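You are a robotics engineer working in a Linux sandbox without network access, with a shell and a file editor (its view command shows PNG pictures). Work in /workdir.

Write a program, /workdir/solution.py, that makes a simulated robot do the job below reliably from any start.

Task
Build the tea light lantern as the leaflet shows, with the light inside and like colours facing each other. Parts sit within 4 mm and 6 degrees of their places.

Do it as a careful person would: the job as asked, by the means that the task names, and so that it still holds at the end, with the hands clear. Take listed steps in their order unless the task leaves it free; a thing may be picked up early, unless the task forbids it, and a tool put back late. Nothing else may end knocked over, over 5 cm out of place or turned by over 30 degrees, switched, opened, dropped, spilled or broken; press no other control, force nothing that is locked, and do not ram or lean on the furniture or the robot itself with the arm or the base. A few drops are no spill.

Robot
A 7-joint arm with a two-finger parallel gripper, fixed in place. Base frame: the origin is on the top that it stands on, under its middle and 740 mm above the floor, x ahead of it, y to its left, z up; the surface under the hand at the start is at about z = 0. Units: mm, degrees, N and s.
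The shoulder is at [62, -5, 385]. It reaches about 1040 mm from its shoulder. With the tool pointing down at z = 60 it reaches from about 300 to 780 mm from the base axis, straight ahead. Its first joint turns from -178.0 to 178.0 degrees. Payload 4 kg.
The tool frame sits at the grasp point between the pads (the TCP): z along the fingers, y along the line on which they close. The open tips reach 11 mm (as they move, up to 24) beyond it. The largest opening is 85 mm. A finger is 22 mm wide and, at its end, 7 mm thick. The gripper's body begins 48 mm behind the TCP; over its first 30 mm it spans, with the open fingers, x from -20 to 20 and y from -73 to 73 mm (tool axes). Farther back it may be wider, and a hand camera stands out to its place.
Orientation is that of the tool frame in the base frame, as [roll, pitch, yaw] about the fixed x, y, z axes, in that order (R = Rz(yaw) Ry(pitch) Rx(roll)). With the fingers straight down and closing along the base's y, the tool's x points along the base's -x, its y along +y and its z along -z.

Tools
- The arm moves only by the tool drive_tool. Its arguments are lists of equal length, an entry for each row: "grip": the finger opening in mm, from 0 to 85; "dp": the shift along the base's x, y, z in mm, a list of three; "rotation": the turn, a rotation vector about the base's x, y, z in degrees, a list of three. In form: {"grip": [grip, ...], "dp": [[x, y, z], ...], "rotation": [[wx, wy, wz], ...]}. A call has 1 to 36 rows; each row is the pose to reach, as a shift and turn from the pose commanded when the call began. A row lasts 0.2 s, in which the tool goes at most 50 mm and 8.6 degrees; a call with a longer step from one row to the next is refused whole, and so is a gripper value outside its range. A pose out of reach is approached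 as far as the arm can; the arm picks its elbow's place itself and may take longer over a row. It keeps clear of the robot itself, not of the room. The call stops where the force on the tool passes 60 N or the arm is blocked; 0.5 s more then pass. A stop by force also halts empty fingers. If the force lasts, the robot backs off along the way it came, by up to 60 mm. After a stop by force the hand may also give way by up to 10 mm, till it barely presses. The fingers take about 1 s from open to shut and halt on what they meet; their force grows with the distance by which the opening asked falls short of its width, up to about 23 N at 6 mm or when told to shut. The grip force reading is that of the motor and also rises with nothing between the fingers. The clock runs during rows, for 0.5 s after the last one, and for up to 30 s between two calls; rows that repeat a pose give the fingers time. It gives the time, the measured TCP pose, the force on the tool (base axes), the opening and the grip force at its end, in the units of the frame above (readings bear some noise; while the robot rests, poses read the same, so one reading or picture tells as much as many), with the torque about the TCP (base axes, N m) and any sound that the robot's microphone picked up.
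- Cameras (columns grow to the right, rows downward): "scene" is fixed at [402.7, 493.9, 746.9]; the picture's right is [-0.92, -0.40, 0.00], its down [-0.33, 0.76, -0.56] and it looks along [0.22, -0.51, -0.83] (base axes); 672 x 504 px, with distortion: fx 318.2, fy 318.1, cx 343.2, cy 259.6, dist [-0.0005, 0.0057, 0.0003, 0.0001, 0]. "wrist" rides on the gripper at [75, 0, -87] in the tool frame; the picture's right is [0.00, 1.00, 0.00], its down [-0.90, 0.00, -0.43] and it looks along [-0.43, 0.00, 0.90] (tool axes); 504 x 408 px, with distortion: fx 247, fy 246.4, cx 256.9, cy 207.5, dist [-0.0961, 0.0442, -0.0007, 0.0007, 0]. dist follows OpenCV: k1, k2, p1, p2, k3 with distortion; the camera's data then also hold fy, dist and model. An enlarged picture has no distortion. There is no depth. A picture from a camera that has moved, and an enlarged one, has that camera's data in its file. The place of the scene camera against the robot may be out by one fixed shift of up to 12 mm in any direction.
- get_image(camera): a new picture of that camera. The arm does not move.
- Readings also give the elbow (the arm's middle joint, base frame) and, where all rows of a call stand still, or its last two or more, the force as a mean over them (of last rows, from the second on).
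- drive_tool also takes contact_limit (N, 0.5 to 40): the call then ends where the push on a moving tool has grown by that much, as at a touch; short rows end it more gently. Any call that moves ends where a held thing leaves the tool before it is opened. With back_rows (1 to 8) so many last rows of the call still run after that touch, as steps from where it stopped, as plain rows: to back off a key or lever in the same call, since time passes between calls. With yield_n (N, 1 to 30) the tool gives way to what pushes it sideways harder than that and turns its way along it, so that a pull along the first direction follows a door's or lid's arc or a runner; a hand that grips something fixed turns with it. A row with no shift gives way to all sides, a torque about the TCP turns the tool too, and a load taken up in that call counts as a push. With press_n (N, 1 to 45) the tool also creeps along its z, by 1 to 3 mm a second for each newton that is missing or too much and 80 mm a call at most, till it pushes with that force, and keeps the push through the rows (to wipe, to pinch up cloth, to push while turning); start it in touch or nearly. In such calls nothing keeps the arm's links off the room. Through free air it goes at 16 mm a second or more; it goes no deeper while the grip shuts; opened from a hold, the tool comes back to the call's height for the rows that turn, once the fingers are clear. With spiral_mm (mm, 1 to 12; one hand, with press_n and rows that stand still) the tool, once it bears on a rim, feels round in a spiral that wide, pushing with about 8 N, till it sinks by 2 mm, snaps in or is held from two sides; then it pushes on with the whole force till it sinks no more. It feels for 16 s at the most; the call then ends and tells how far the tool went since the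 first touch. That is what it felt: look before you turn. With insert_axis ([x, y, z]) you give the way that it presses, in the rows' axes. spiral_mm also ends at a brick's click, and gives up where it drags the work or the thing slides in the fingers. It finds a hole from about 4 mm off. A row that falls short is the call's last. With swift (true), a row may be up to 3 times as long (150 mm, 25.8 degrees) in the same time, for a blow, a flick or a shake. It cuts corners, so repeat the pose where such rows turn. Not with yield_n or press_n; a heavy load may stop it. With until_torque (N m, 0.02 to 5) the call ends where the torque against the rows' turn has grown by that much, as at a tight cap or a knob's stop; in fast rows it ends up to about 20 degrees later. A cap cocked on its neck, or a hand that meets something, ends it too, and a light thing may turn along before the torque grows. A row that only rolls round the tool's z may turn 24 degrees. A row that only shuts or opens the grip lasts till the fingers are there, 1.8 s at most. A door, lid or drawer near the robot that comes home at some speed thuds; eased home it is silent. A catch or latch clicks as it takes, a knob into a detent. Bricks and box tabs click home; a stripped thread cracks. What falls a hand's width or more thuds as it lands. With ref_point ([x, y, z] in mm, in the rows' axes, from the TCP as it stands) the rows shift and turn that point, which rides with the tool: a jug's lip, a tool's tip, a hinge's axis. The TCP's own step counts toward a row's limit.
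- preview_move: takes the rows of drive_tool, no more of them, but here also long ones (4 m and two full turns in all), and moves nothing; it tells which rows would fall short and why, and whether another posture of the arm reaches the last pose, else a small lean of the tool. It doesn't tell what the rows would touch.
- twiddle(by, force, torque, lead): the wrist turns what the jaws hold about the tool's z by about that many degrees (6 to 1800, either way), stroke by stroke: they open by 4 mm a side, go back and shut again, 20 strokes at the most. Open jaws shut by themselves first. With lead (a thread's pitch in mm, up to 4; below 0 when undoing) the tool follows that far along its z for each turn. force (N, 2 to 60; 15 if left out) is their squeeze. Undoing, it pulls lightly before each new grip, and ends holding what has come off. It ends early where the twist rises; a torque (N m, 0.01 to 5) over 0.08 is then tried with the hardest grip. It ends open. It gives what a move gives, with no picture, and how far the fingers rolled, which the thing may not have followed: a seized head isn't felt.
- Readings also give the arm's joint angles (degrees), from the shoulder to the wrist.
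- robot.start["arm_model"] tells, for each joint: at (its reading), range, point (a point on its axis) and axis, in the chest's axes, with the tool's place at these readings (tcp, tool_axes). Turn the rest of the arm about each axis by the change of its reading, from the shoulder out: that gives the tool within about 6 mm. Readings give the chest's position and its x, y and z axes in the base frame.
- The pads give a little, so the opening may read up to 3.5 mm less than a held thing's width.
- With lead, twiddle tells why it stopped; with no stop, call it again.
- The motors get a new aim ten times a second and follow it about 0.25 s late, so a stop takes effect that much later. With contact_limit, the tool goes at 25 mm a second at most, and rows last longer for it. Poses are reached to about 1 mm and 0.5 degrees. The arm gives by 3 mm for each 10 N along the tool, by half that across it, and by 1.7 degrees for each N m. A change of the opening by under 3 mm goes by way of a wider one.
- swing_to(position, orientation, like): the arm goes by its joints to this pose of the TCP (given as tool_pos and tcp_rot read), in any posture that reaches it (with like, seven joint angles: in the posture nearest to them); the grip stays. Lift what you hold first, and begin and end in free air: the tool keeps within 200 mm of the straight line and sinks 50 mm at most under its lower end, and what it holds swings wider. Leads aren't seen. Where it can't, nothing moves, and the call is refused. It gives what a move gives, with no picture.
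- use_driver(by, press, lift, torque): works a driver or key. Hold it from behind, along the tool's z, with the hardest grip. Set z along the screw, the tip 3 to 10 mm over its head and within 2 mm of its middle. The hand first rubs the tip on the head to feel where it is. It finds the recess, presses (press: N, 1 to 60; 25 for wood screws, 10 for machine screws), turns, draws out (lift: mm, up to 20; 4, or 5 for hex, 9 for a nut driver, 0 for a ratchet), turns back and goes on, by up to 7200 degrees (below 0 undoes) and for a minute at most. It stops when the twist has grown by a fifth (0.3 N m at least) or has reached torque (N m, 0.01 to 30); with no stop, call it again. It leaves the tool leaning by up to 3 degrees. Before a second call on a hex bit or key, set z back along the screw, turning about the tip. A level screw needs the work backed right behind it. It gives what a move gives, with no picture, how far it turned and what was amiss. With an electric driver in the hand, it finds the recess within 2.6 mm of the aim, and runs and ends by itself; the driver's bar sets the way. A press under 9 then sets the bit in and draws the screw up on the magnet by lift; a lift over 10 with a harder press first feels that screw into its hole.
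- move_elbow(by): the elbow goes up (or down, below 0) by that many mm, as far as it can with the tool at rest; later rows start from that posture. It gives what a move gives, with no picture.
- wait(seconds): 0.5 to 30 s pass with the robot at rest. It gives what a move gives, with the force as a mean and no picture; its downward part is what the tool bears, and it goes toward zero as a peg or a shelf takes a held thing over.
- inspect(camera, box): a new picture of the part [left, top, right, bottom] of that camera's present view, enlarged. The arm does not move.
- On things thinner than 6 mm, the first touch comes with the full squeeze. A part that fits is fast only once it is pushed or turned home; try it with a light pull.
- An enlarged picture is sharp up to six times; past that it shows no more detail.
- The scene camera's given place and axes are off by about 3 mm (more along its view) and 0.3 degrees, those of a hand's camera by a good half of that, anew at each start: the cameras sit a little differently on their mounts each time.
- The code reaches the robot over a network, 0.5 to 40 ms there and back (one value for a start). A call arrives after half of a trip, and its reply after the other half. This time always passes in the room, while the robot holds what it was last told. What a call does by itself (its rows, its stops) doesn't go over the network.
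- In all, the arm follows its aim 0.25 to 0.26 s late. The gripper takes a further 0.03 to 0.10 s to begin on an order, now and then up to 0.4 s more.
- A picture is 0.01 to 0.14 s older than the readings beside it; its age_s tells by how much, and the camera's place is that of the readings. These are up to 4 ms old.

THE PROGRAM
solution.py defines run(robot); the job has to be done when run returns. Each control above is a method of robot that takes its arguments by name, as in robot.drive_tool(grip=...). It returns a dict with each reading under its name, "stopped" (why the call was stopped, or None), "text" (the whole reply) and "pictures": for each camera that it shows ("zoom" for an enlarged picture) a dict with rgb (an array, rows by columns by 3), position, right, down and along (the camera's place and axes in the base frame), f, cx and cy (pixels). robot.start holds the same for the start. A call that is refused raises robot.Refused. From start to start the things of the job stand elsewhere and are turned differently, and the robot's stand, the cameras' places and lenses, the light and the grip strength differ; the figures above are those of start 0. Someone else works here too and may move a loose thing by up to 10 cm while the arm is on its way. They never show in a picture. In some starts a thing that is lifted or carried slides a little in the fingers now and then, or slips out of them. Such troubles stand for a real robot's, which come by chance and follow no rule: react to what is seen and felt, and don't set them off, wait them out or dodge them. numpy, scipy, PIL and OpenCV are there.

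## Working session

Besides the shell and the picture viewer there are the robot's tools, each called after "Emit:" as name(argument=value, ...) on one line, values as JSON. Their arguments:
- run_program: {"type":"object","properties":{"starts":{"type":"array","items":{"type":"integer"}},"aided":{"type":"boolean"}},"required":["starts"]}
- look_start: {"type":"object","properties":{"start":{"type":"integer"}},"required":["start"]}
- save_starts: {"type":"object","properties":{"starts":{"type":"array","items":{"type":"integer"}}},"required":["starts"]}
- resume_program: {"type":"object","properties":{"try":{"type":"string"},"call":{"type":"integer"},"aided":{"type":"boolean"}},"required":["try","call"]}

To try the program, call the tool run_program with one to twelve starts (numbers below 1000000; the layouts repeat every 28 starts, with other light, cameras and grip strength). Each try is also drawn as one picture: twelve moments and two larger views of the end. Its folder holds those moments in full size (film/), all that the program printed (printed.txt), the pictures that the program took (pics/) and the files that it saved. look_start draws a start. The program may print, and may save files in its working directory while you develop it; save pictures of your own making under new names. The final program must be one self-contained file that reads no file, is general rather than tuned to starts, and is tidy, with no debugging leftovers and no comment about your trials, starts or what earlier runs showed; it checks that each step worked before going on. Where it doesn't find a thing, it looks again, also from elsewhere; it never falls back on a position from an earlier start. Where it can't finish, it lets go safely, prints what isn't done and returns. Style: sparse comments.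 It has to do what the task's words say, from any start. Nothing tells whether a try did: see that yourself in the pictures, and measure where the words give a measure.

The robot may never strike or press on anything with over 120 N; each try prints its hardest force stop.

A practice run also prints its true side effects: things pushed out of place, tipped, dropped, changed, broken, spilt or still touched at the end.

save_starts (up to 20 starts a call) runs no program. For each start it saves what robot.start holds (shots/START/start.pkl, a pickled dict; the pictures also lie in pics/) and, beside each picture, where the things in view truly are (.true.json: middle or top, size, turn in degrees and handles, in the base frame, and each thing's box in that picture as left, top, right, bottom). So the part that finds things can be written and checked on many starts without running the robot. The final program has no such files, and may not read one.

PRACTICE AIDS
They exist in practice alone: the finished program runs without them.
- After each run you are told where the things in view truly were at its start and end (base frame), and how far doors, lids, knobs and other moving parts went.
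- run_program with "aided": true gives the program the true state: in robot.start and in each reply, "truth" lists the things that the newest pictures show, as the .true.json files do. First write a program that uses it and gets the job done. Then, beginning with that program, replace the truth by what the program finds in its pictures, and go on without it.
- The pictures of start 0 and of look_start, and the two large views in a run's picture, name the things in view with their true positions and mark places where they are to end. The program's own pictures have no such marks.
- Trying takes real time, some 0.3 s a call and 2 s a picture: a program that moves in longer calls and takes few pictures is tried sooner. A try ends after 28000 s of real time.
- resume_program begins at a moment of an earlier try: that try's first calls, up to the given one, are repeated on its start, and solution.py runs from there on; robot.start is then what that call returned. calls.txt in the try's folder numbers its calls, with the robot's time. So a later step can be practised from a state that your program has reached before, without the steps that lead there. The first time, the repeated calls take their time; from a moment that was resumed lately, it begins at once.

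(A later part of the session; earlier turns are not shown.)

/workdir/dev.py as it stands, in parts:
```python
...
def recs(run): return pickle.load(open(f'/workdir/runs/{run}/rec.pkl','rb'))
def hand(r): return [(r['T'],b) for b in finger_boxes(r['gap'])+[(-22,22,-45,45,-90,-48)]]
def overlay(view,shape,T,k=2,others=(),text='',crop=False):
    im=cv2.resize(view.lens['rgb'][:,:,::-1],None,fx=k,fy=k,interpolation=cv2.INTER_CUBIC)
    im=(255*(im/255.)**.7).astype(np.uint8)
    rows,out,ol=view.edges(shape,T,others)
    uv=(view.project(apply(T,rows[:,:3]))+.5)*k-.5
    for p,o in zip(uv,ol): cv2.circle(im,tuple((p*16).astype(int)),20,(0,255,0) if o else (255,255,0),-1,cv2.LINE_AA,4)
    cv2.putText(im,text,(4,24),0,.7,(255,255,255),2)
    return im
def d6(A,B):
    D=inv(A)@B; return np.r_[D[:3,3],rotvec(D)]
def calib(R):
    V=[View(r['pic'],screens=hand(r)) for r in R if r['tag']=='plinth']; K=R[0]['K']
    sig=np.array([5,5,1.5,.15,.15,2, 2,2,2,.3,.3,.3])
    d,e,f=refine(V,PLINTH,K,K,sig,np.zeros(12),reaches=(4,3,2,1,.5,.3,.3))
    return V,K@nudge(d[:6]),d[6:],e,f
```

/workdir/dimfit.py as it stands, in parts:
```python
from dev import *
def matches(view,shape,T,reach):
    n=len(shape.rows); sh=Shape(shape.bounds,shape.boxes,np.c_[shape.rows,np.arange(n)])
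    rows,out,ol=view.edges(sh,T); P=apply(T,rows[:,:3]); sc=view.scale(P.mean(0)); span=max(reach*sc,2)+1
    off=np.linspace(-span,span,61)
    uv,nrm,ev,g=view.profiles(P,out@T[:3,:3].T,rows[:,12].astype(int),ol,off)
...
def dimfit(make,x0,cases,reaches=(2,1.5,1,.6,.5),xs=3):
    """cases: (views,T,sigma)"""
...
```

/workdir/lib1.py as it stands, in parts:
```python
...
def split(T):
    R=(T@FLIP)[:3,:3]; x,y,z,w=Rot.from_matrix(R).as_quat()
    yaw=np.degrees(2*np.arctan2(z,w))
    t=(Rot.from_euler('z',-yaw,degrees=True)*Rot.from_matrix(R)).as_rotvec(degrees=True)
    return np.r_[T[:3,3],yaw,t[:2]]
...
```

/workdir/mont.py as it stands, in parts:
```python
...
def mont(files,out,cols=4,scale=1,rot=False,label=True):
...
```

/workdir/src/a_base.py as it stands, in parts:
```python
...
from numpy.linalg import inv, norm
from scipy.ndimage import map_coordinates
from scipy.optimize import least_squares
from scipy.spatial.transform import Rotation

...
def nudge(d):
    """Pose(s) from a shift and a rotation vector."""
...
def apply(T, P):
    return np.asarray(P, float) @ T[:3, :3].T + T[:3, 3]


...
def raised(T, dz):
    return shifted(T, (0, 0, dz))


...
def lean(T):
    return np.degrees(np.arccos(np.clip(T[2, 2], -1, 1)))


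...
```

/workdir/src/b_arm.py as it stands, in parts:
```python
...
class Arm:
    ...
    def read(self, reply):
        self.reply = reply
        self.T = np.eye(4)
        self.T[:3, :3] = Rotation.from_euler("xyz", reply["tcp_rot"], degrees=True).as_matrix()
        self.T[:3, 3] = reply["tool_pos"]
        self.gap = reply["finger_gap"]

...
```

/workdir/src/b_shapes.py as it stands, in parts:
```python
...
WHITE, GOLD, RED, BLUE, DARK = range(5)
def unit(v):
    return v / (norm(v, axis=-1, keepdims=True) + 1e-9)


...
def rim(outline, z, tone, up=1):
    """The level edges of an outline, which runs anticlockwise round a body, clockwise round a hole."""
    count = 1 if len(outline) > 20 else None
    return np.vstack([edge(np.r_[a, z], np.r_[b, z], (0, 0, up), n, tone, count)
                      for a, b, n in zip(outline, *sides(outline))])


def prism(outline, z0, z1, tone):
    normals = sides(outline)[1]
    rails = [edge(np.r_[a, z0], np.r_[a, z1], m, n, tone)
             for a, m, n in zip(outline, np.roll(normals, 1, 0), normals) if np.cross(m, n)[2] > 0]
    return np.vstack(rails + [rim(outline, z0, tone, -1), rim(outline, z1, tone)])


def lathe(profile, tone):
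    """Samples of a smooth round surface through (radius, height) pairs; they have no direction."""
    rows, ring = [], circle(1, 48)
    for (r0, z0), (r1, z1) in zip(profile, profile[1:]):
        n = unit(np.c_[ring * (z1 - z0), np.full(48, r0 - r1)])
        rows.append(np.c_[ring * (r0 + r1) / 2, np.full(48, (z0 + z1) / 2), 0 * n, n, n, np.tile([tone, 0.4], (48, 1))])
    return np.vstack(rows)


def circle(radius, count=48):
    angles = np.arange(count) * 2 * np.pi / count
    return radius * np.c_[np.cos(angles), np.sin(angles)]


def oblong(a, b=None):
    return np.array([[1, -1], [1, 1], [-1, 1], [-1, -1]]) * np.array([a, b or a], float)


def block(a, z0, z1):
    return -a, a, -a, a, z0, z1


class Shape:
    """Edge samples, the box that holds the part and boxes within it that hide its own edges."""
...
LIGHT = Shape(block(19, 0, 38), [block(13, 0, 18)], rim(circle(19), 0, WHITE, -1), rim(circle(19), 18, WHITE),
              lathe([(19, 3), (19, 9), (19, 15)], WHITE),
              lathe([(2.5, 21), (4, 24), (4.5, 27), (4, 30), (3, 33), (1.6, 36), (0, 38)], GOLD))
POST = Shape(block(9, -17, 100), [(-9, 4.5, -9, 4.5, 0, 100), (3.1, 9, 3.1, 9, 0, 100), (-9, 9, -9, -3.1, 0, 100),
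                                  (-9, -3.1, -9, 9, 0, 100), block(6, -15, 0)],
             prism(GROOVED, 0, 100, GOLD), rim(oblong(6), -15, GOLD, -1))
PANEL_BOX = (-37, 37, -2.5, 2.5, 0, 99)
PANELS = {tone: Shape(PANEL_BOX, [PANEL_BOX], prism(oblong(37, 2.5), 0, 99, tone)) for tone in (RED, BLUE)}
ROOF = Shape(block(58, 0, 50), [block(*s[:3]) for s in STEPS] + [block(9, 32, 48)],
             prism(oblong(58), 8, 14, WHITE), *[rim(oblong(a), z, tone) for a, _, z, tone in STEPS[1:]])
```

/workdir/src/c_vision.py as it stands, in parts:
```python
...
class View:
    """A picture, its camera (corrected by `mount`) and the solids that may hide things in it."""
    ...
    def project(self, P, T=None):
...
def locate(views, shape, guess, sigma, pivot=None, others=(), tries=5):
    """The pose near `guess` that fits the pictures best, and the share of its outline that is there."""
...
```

```bash
cd /workdir; cat > t3.py <<'E'
from dimfit import *
RUNS=('010_start1','010_start9','010_start27','010_start8')
D={}
for run in RUNS:
    R=recs(run); V,K,m,e,f=calib(R); D[run]=(R,m,K)
def pairs(kind):
    for run,(R,m,K) in D.items():
        for i,r in enumerate(R):
            if r['tag']==kind+' seen' and R[i+2]['tag']==kind+' held':
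                yield [View(q['pic'],m,hand(q)) for q in R[i:i+2]],r['part'],run,i
def mk_roof(x):
    S=[(x[0],8,x[4],WHITE),(x[1],x[4],x[5],GOLD),(x[2],x[5],x[6],WHITE),(x[3],x[6],x[7],GOLD)]
    return Shape(block(58,0,50),[block(s[0]-.3,s[1],s[2]-.3) for s in S]+[block(10,32,48)],rim(oblong(x[0]),x[8],WHITE,-1),*[rim(oblong(a),z,t) for a,_,z,t in S])
C=[];I=[]
for V,T,run,i in pairs('roof'):
    R,m,K=D[run]
    C.append((V,raised(T,K[2,3]),[1,1,.1,.1,.1,1])); 
    r=R[i+7]; C.append(([View(r['pic'],m,hand(r))],raised(r['part'],K[2,3]),[1,1,.1,.1,.1,1]))
    C.append(([View(r['pic'],m,hand(r)) for r in R[:2]],raised(T,K[2,3]),[1,1,.1,.1,.1,1]))
x,d=dimfit(mk_roof,[58,46,35,23,14,19,24,29,8],C,reaches=(4,3,2,1,.6,.5),xs=6)
mont([overlay(c[0][0],mk_roof(x),c[1]@nudge(e)) for c,e in zip(C,d)][:2]+[overlay(c[0][1],mk_roof(x),c[1]@nudge(e)) for c,e in zip(C[::3],d[::3])],'v/m.png',2,1.7)
E
python3 t3.py
```

```text
Traceback (most recent call last):
  File "/workdir/t3.py", line 20, in <module>
    x,d=dimfit(mk_roof,[58,46,35,23,14,19,24,29,8],C,reaches=(4,3,2,1,.6,.5),xs=6)
        ~~~~~~^^^^^^^^^^^^^^^^^^^^^^^^^^^^^^^^^^^^^^^^^^^^^^^^^^^^^^^^^^^^^^^^^^^^
  File "/workdir/dimfit.py", line 27, in dimfit
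    r=least_squares(res,z,loss='cauchy',f_scale=.5,max_nfev=15); z=r.x
  File "/workdir/dimfit.py", line 24, in res
    r.append(((v.project(apply(cases[c][1]@nudge(d[:6]),sh.rows[i,:3]),C)-uv)*nr).sum(1))
                                                        ~~~~~~~^^^^^^
IndexError: index 196 is out of bounds for axis 0 with size 196
```

View /workdir/v/m.png

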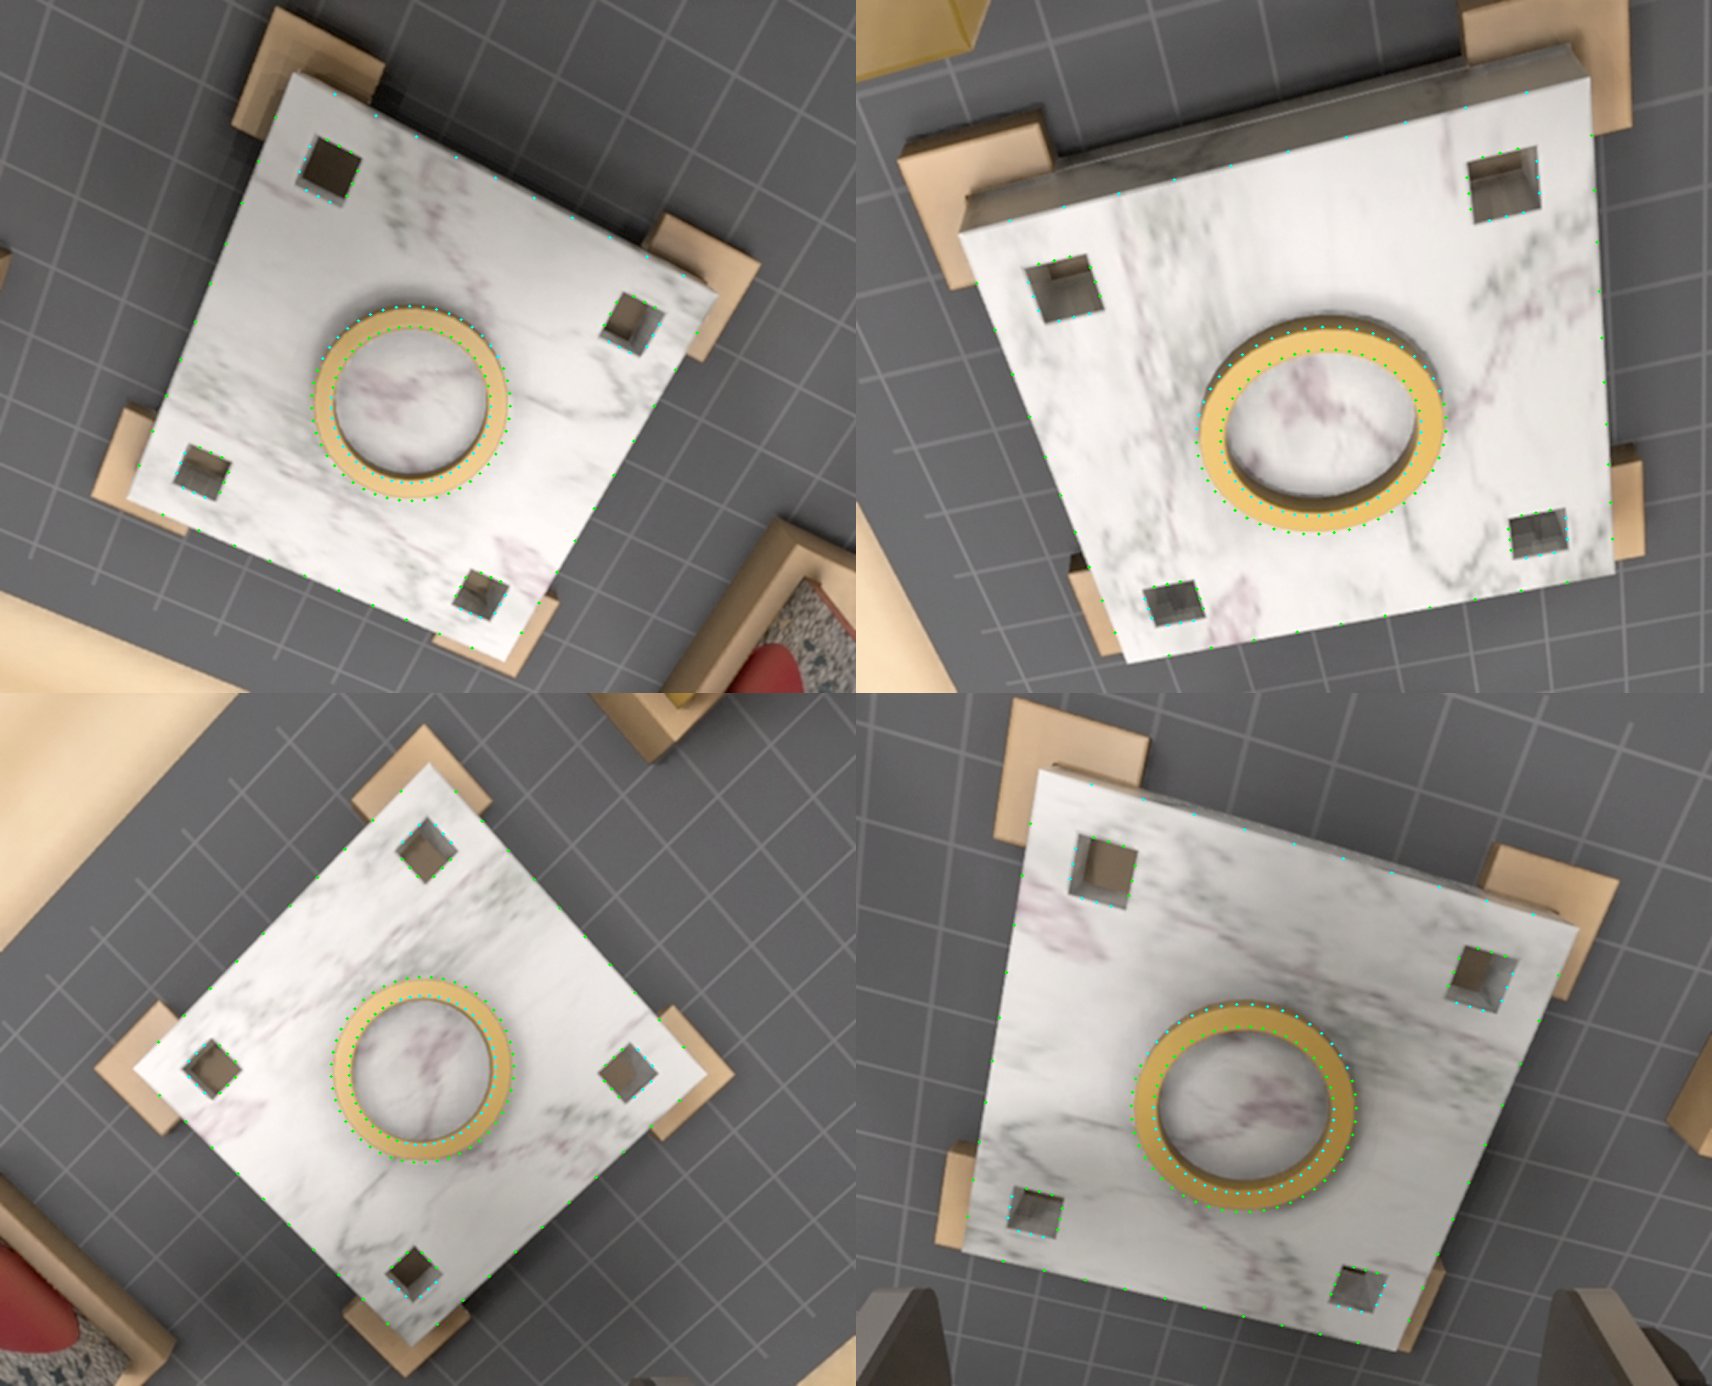

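```bash
cd /workdir; python3 - <<'E'
s=open('dimfit.py').read()
s=s.replace("from dev import *\n","from dev import *\nimport dev\n_edge=dev.edge\ndev.edge=lambda a,b,one,two,tone,count=None:_edge(a,b,one,two,tone,count or 7)\n")
open('dimfit.py','w').write(s)
E
sed -i 's/\[58,46,35,23,14,19,24,29,8\]/[58,46,34,22,14,20,26,32,8]/; s/reaches=(4,3,2,1,.6,.5)/reaches=(3,2,2,1,.6,.5)/' t3.py; python3 t3.py
```

```text
[58.33 46.08 34.21 22.14 12.64 17.7  23.   28.03 11.61] 0.16062853129687615
[58.35 46.11 34.22 22.16 12.62 17.6  22.97 27.88 12.51] 0.16453386049528634
[58.36 46.1  34.22 22.17 12.6  17.6  22.96 27.89 12.3 ] 0.16604538192913448
[58.37 46.1  34.23 22.15 12.64 17.6  22.97 27.93 12.5 ] 0.16402575687503562
[58.36 46.11 34.22 22.15 12.64 17.62 22.98 27.93 12.56] 0.16706952854422968
[58.36 46.1  34.23 22.15 12.63 17.6  22.96 27.89 12.6 ] 0.18157020905574622
```

View /workdir/v/m.png

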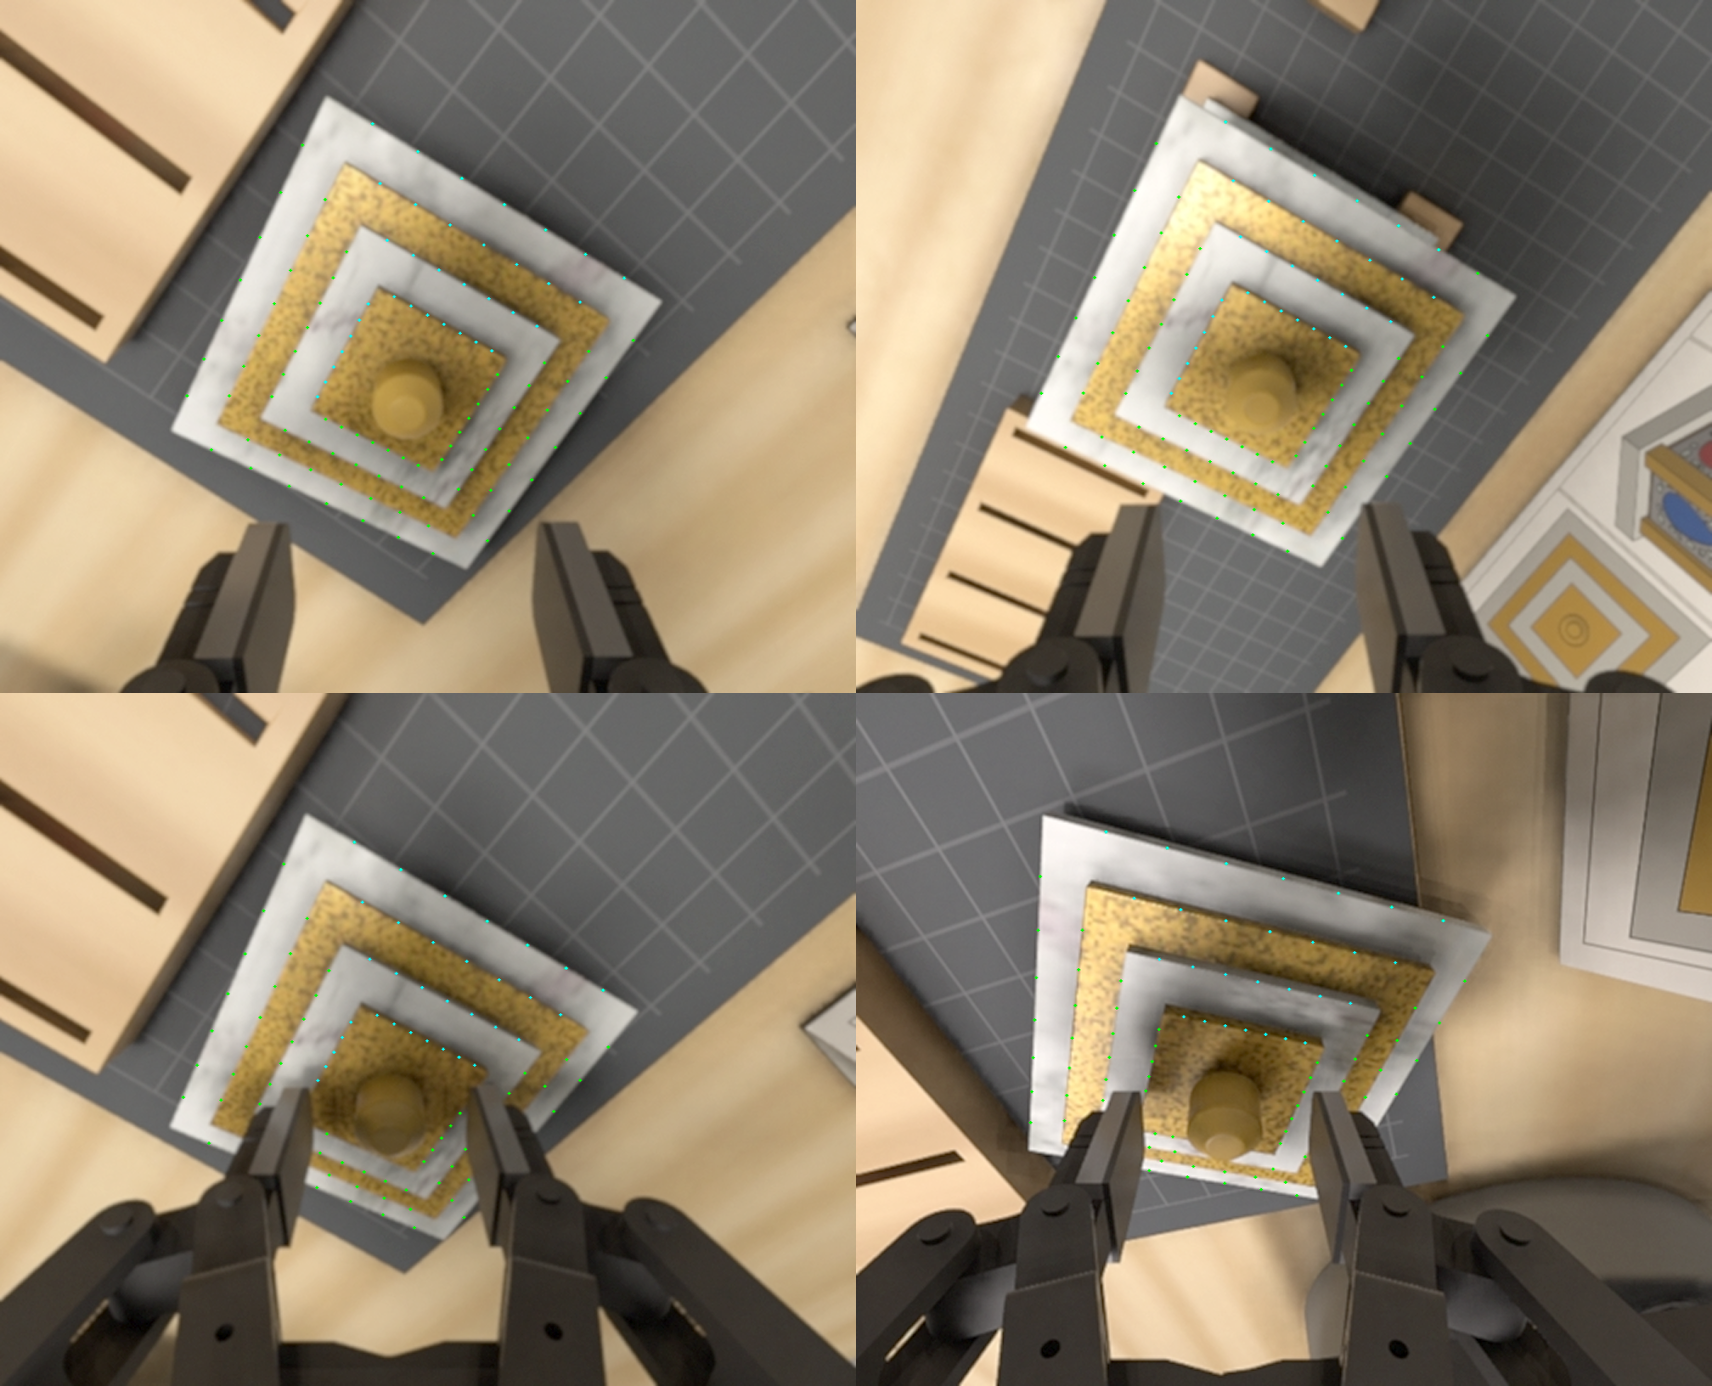

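```bash
cd /workdir; sed -i 's/^STEPS = .*/STEPS = [(58, 8, 13, WHITE), (46, 13, 18, GOLD), (34, 18, 23, WHITE), (22, 23, 28, GOLD)]/; s/^ROOF = Shape.*/ROOF = Shape(block(58, 0, 50), [block(*s[:3]) for s in STEPS] + [block(10, 28, 48)],/; s/^             prism(oblong(58), 8, 14, WHITE), \*\[rim(oblong(a), z, tone) for a, _, z, tone in STEPS\[1:\]\])/             *[rim(oblong(a), z, tone) for a, _, z, tone in STEPS])/' src/b_shapes.py; python3 - <<'E'
s=open('t3.py').read()
open('t3h.py','w').write(s[:s.index('def mk_roof')])
E
cat > t4.py <<'E'
from t3h import *
zs=[20,22.5,25,28,31,34,36.5,38]
def mk(x):
    return Shape(block(19, 0, 38), [block(13, 0, 17)], rim(circle(x[0]), 0, WHITE, -1), rim(circle(x[1]), x[2], WHITE),
              lathe([(x[0], 3), (x[0], 9), (x[0], 15)], WHITE), lathe(list(zip(x[3:],zs)), GOLD))
C=[]
for V,T,run,i in pairs('light'):
    R,m,K=D[run]; T=T.copy(); T[2,3]=K[2,3]+(8 if T[2,3]>4 else 0)
    C.append((V,T,[1,1,.1,.1,.1,.01]))
    r=R[i+7]; C.append(([View(r['pic'],m,hand(r))],raised(r['part'],K[2,3]),[1,1,.1,.1,.1,.01]))
x,d=dimfit(mk,[19,19,18,3,4.2,4.6,4.3,3.4,2.1,1,.1],C,reaches=(2,1.5,1,.6,.5),xs=2)
mont([overlay(c[0][-1],mk(x),c[1]@nudge(e),3)[150:900,300:1230] for c,e in zip(C,d)],'v/m.png',4,.95)
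E
python3 t4.py
```

```text
[19.08 19.12 16.76  2.86  4.53  4.19  3.6   2.83  1.47  0.67 -0.39] 0.3806391921098007
[19.12 19.13 16.24  2.97  4.56  4.03  3.66  2.65  1.39  0.58 -0.72] 0.35933837021004217
[19.13 19.14 16.09  2.94  4.68  4.01  3.56  2.52  1.38  0.47 -1.11] 0.3337989169497958
[19.15 19.15 16.03  2.97  4.79  4.03  3.56  2.48  1.34  0.43 -1.22] 0.31137540272527064
[19.15 19.14 16.06  2.76  4.95  3.97  3.6   2.46  1.35  0.44 -2.32] 0.30252424685454515
```

View /workdir/v/m.png

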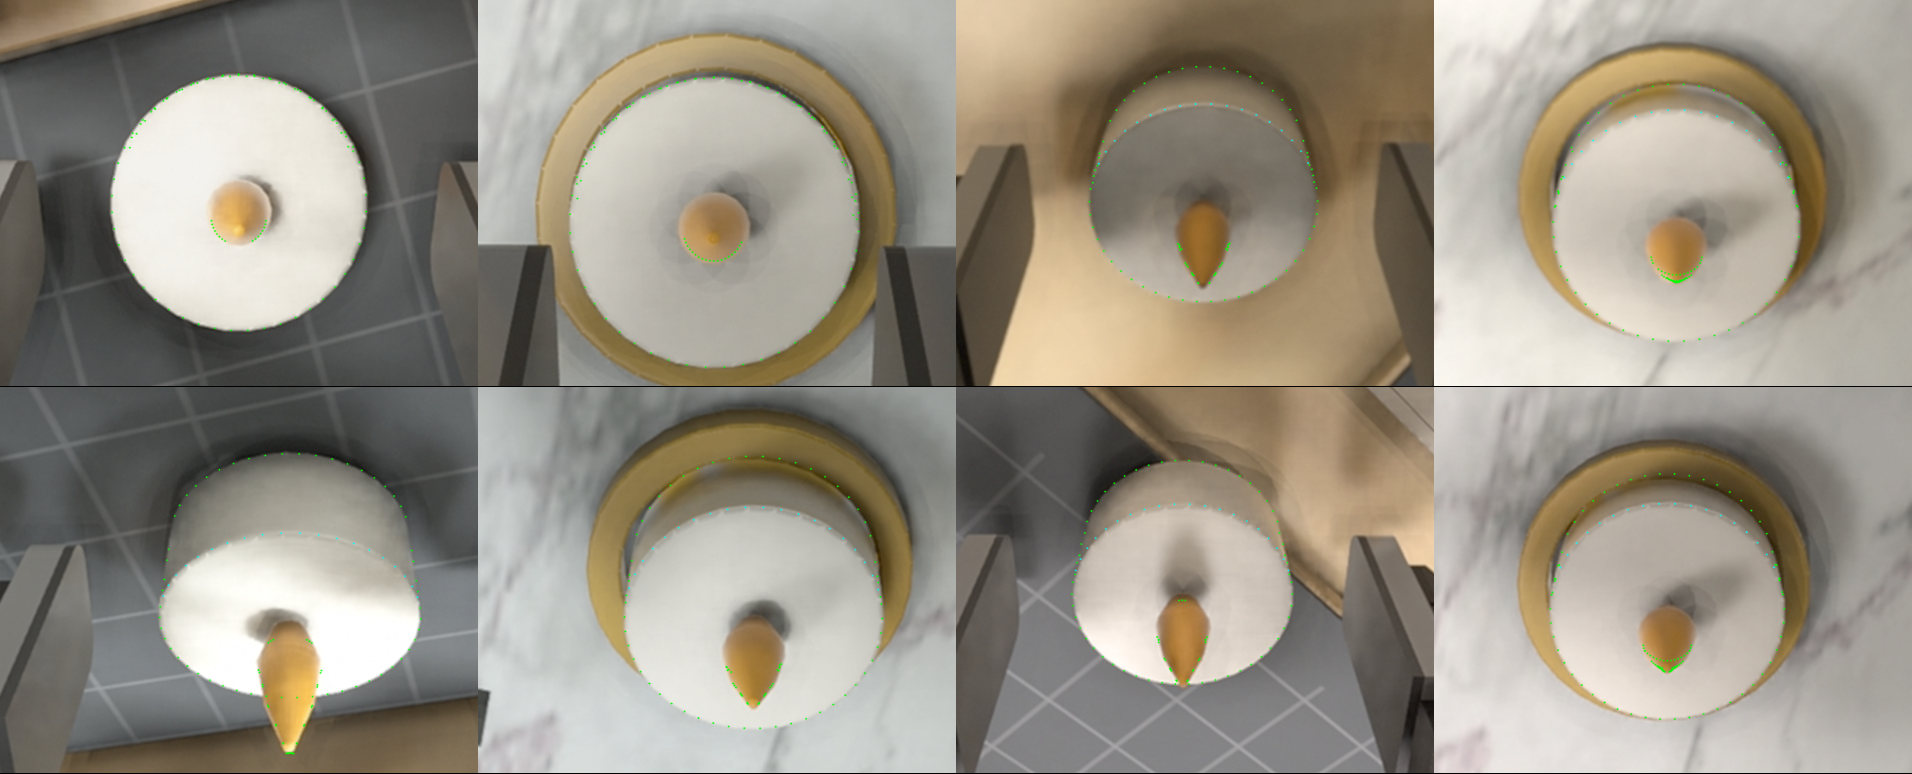

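```bash
cd /workdir; python3 - <<'E'
s=open('src/b_shapes.py').read()
a=s.index('def lathe'); b=s.index('def circle')
s=s[:a]+'''def lathe(radii, heights, count, tone, weight):
    """Samples of a smooth round surface; they have no direction."""
    z = np.linspace(heights[0], heights[-1], 2 * count + 1)[1::2]
    ring, rows = circle(1), []
    for r, slope, level in zip(*(CubicSpline(heights, radii)(z, order) for order in (0, 1)), z):
        n = unit(np.c_[ring, np.full(48, -slope)])
        rows.append(np.c_[ring * r, np.full(48, level), 0 * n, n, n, np.tile([tone, weight], (48, 1))])
    return np.vstack(rows)


'''+s[b:]
a=s.index('LIGHT = '); b=s.index('POST = ')
s=s[:a]+'''LIGHT = Shape(block(19, 0, 38), [block(13, 0, 16), block(2.2, 16, 30)],
              rim(circle(19), 0, WHITE, -1), rim(circle(19), 16, WHITE), lathe((19, 19), (1, 15), 3, WHITE, 0.3),
              lathe((2.4, 3.9, 4.3, 3.6, 2.5, 1.4, 0.3), (18, 21, 24, 28, 31, 34, 37.5), 24, GOLD, 0.1))
'''+s[b:]
open('src/b_shapes.py','w').write(s)
s=open('src/a_base.py').read()
s=s.replace("from scipy.ndimage import map_coordinates\nfrom scipy.optimize import least_squares\n","from scipy.interpolate import CubicSpline\n")
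open('src/a_base.py','w').write(s)
E
sed -i '1i from scipy.optimize import least_squares' dimfit.py
cat > t5.py <<'E'
from t3h import *
def mk(x):
    a,g,dp,h,t,tz=x
    G=np.array([(-a,-a),(a,-a),(a,-g),(dp,-g),(dp,g),(a,g),(a,a),(g,a),(g,dp),(-g,dp),(-g,a),(-a,a)])
    return Shape(POST.bounds,[tuple(np.array(b)*.97) for b in POST.boxes],prism(G,0,h,GOLD))
C=[]
for V,T,run,i in pairs('post'):
    R,m,K=D[run]; T=raised(T,K[2,3])
    C.append((V,T,[1,1,.1,.5,.5,1]))
    r=R[i+7]; C.append(([View(r['pic'],m,hand(r))],raised(r['part'],K[2,3]),[1,1,.1,.7,.7,1]))
x,d=dimfit(mk,[9,3.1,4.5,100,6,-15],C[::3],reaches=(1.5,1,.6,.5),xs=1)
print(np.array(d))
o=[]
for run,i in (('010_start9',23),('010_start9',31),('010_start8',28),('010_start27',44),('010_start1',20),('010_start1',36)):
    R,m,K=D[run]; r=R[i]; v=View(r['pic'],m,hand(r)); T,f=locate([v],POST,r['part'],(1,1,3,.7,.7,.7),raised(r['part'],80)); print(d6(r['part'],T),f)
    p=v.project(apply(T,(0,0,0))).astype(int); a=overlay(v,POST,T,6); p=np.clip(p,[45,35],[450,370])*6
    o.append(a[p[1]-200:p[1]+200,p[0]-250:p[0]+250])
mont(o,'v/m.png',3,1.1)
E
python3 t5.py
```

```text
[  8.98   3.05   4.54 100.18   6.   -15.  ] 0.3049343981401804
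[  8.99   3.05   4.53 100.29   6.   -15.  ] 0.23851524551614728
[  8.98   3.05   4.53 100.32   6.   -15.  ] 0.22980830346195574
[  8.99   3.05   4.53 100.29   6.   -15.  ] 0.22752141734323184
[[-0.07 -0.12 -0.03 -0.02  0.19 -0.15]
 [-0.36 -0.1   0.01 -0.05  0.26  0.11]
 [-0.02  0.01  0.05  0.11  0.08 -0.27]
 [-0.3  -0.52 -0.02  0.08  0.04  1.23]
 [-0.32 -0.44 -0.33 -0.03 -0.04  0.2 ]
 [-1.1  -2.18  0.   -1.04  0.26  0.03]
 [ 0.35 -0.04 -0.01 -0.05  0.05 -0.02]
 [-1.38 -0.82  0.04 -0.03  0.2   0.23]
 [ 0.12 -0.12  0.07  0.07  0.01 -0.11]
 [ 0.07 -0.79  0.01  0.06  0.08  0.33]
 [-0.1  -0.09 -0.08  0.09 -0.16 -0.09]]
[-0.53 -0.18 -0.23  0.04 -0.12  0.34] 0.895839075854834
[-0.35 -0.06 -2.18 -0.02 -0.01  0.3 ] 0.8506810685434566
[-0.96 -0.28  0.6   0.03  0.11  0.06] 0.8647973609177678
[ 0.9   0.38 -0.13 -0.01 -0.69 -0.12] 0.830006640175069
[ 0.58  0.28 -5.46  0.03 -0.43  0.01] 0.9780991917579027
[-0.35  0.56 -0.22  0.26  0.1  -0.12] 0.976542760688818
```

View /workdir/v/m.png

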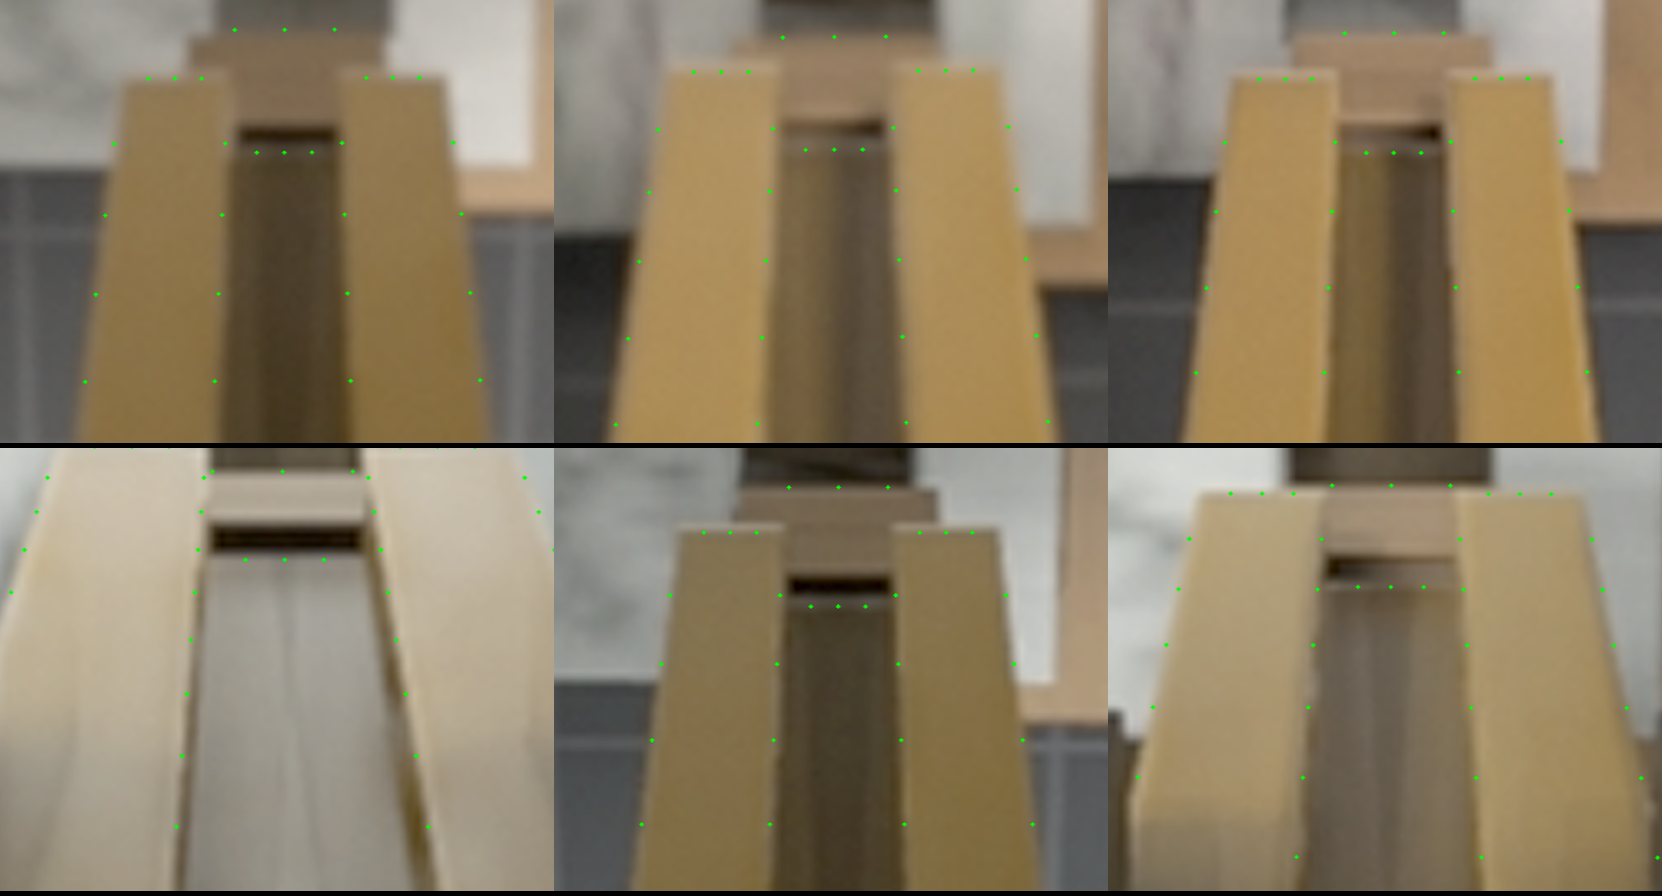

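```bash
cd /workdir; sed -i 's/rim(oblong(6), -15, GOLD, -1))/rim(oblong(6), -14, GOLD, -1))/; s/block(6, -15, 0)/block(6, -14, 0)/' src/b_shapes.py; cat > t6.py <<'E'
from t3h import *
MID=dict(light=19,post=41.5,window=49.5,roof=25)
def grip_frame(T):
    y=T[:3,1]; x=unit(np.cross(y,[0,0,1.])); F=np.eye(4); F[:3,:3]=np.c_[x,y,np.cross(x,y)]; F[:3,3]=T[:3,3]; return F
bad=[]
for run,(R,m,K) in D.items():
    for i,r in enumerate(R):
        if r['part'] is None or ' ' not in r['tag']: continue
        kind,tag=r['tag'].split()
        if len(sys.argv)>1 and kind not in sys.argv[1:]: continue
        G=raised(r['part'],K[2,3]); c=apply(G,(0,0,MID[kind]))
        L=[t for t in r['truth'] if ('tea light' if kind=='light' else kind) in t['name']]
        t=min(L,key=lambda t:norm(t['centre']-c)) if L else None
        sh=dict(light=LIGHT,post=POST,roof=ROOF).get(kind) or PANELS[RED if t is None or 'red' in t['name'] else BLUE]
        v=View(r['pic'],m,hand(r)); t0=time.time()
        if tag in('held','up','over','near','down'):
            sig=dict(light=(2,.4,3,1,5,.01),post=(1.5,.4,12,.4,2,.5),window=(1.5,.4,14,.4,2.5,.4),roof=(2,.5,3,1,4,4))[kind]
            T,f=locate([v],sh,G,sig,grip_frame(r['T']))
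        else:
            sig=dict(light=(3,3,3,7,7,.01),post=(1.5,1.5,1,1,1,1.5),window=(2,1.5,1,1.5,.5,1),roof=(3,3,1,1,1,3))[kind]
            T,f=locate([v],sh,G,sig)
        e=apply(T,(0,0,MID[kind]))-t['centre']-[0,0,K[2,3]-(.5 if kind in('post','window') and tag in ('seen','at','in','held') else 0)] if t else np.ones(3)*99
        flag=norm(e[:2])>1.1 or abs(e[2])>1.3 or f<.6 or abs(lean(T)-t['tilt'])>1.5
        print(run[4:],i,r['tag'].ljust(12),'err',e,'tilt %.1f'%lean(T),t and t['tilt'],'q %.2f'%f,'%.2fs'%(time.time()-t0),'<<<' if flag else '')
        if flag: bad.append(overlay(v,sh,T,text=f'{run} {i} {r["tag"]} {f:.2f}'))
if bad: mont(bad[:12],'v/m.png',4,.95)
E
python3 t6.py light roof
```

```text
start1 8 light seen   err [ 0.08 -0.21  2.41] tilt 1.9 0 q 0.93 1.43s <<<
start1 9 light at     err [0.07 0.01 2.31] tilt 1.6 0 q 0.96 0.83s <<<
start1 10 light held   err [-0.16  0.11  2.26] tilt 1.0 0 q 0.88 0.83s <<<
start1 11 light up     err [0.52 0.12 2.12] tilt 0.7 0 q 0.92 1.00s <<<
start1 12 light over   err [-0.29 -0.14  2.03] tilt 0.3 0 q 0.88 0.84s <<<
start1 13 light near   err [-0.13 -0.39  2.41] tilt 0.6 0 q 0.96 0.79s <<<
start1 14 light down   err [-0.14 -0.53  2.7 ] tilt 0.9 0 q 0.95 0.83s <<<
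start1 15 light in     err [-0.47  0.38  2.05] tilt 1.1 0 q 0.94 0.86s <<<
start9 8 light seen   err [-0.19  0.56  2.52] tilt 18.4 24 q 0.61 1.26s <<<
start9 9 light at     err [-61.64 -45.51   4.79] tilt 4.5 0 q 0.16 0.74s <<<
start9 11 light seen   err [-0.27 -1.05  1.82] tilt 0.6 0 q 0.95 1.63s <<<
start9 12 light at     err [-0.64 -0.86  1.47] tilt 0.5 0 q 0.97 0.80s <<<
start9 13 light held   err [-0.77 -1.13  1.15] tilt 0.4 0 q 0.89 0.71s <<<
start9 14 light up     err [-0.29 -0.34  0.79] tilt 0.2 0 q 0.78 0.82s 
start9 15 light over   err [-0.41  0.09  2.11] tilt 0.2 0 q 0.82 1.47s <<<
start9 16 light near   err [-1.05 -0.54  0.74] tilt 0.6 0 q 0.74 1.04s <<<
start9 17 light down   err [-0.41 -0.18  2.1 ] tilt 1.1 0 q 0.74 0.77s <<<
start9 18 light in     err [-0.32 -0.47  2.23] tilt 0.4 0 q 0.95 1.79s <<<
start9 84 roof seen    err [0.   0.41 0.91] tilt 0.2 0 q 1.00 0.45s 
start9 85 roof at      err [0.01 0.59 0.67] tilt 0.1 0 q 0.97 0.36s 
start9 86 roof held    err [-0.05 -0.21  0.65] tilt 0.2 0 q 1.00 0.36s 
start9 87 roof up      err [-0.24  0.1   0.42] tilt 0.1 0 q 0.98 0.33s 
start9 88 roof over    err [-0.49 -0.02 -0.04] tilt 1.3 1 q 0.98 0.34s 
start9 89 roof near    err [-0.09  0.45  0.11] tilt 0.3 0 q 0.99 0.34s 
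start9 90 roof down    err [ 0.34 -0.09  0.17] tilt 0.5 0 q 0.98 0.32s 
start9 91 roof in      err [-0.08 -0.33  0.69] tilt 0.1 0 q 0.95 0.45s 
start27 8 light seen   err [-0.24  0.17  2.15] tilt 0.2 0 q 1.00 0.98s <<<
start27 9 light at     err [-0.07  0.06  2.16] tilt 0.2 0 q 0.96 0.56s <<<
start27 10 light held   err [-0.19 -0.12  2.3 ] tilt 0.2 0 q 0.89 0.48s <<<
start27 11 light up     err [ 0.19 -0.58  2.41] tilt 0.2 0 q 0.86 0.55s <<<
start27 12 light over   err [0.83 0.26 1.85] tilt 0.2 0 q 0.85 0.56s <<<
start27 13 light near   err [ 0.65 -0.03  2.73] tilt 0.3 0 q 0.88 0.55s <<<
start27 14 light down   err [-0.61  0.07  1.71] tilt 0.6 0 q 0.74 0.57s <<<
start27 15 light in     err [-0.13  0.09  2.06] tilt 0.4 0 q 0.95 0.78s <<<
start8 8 light seen   err [ 0.07 -0.02  2.12] tilt 0.3 0 q 0.99 1.64s <<<
start8 9 light at     err [-0.1   0.27  2.2 ] tilt 0.2 0 q 0.99 0.72s <<<
start8 10 light held   err [ 0.27 -0.03  2.15] tilt 0.2 0 q 0.96 0.74s <<<
start8 11 light up     err [-0.39  0.19  1.78] tilt 0.1 0 q 0.91 0.69s <<<
start8 12 light over   err [-0.12  0.16  2.03] tilt 0.4 0 q 0.87 0.75s <<<
start8 13 light near   err [-0.81  0.84  1.56] tilt 0.9 0 q 0.79 0.71s <<<
start8 14 light down   err [-0.95  0.97  1.15] tilt 0.9 0 q 0.73 0.67s <<<
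start8 15 light in     err [-0.58 -0.26  2.01] tilt 0.3 0 q 0.93 0.93s <<<
start8 81 roof seen    err [ 0.01 -0.54  0.98] tilt 0.3 0 q 1.00 0.46s 
start8 82 roof at      err [-0.09 -0.48  0.53] tilt 0.3 0 q 0.99 0.37s 
start8 83 roof held    err [-0.42 -0.39  0.56] tilt 0.2 0 q 0.98 0.34s 
start8 84 roof up      err [ 0.05 -0.37  0.73] tilt 0.3 0 q 0.99 0.33s 
start8 85 roof over    err [-0.02 -0.15  0.88] tilt 0.2 0 q 1.00 0.34s 
start8 86 roof near    err [-0.08 -0.44  0.87] tilt 0.2 0 q 1.00 0.33s 
start8 87 roof down    err [-0.52 -0.32  0.36] tilt 0.1 0 q 1.00 0.32s 
start8 88 roof in      err [-0.43 -0.24  0.53] tilt 0.3 0 q 1.00 0.46s 
```

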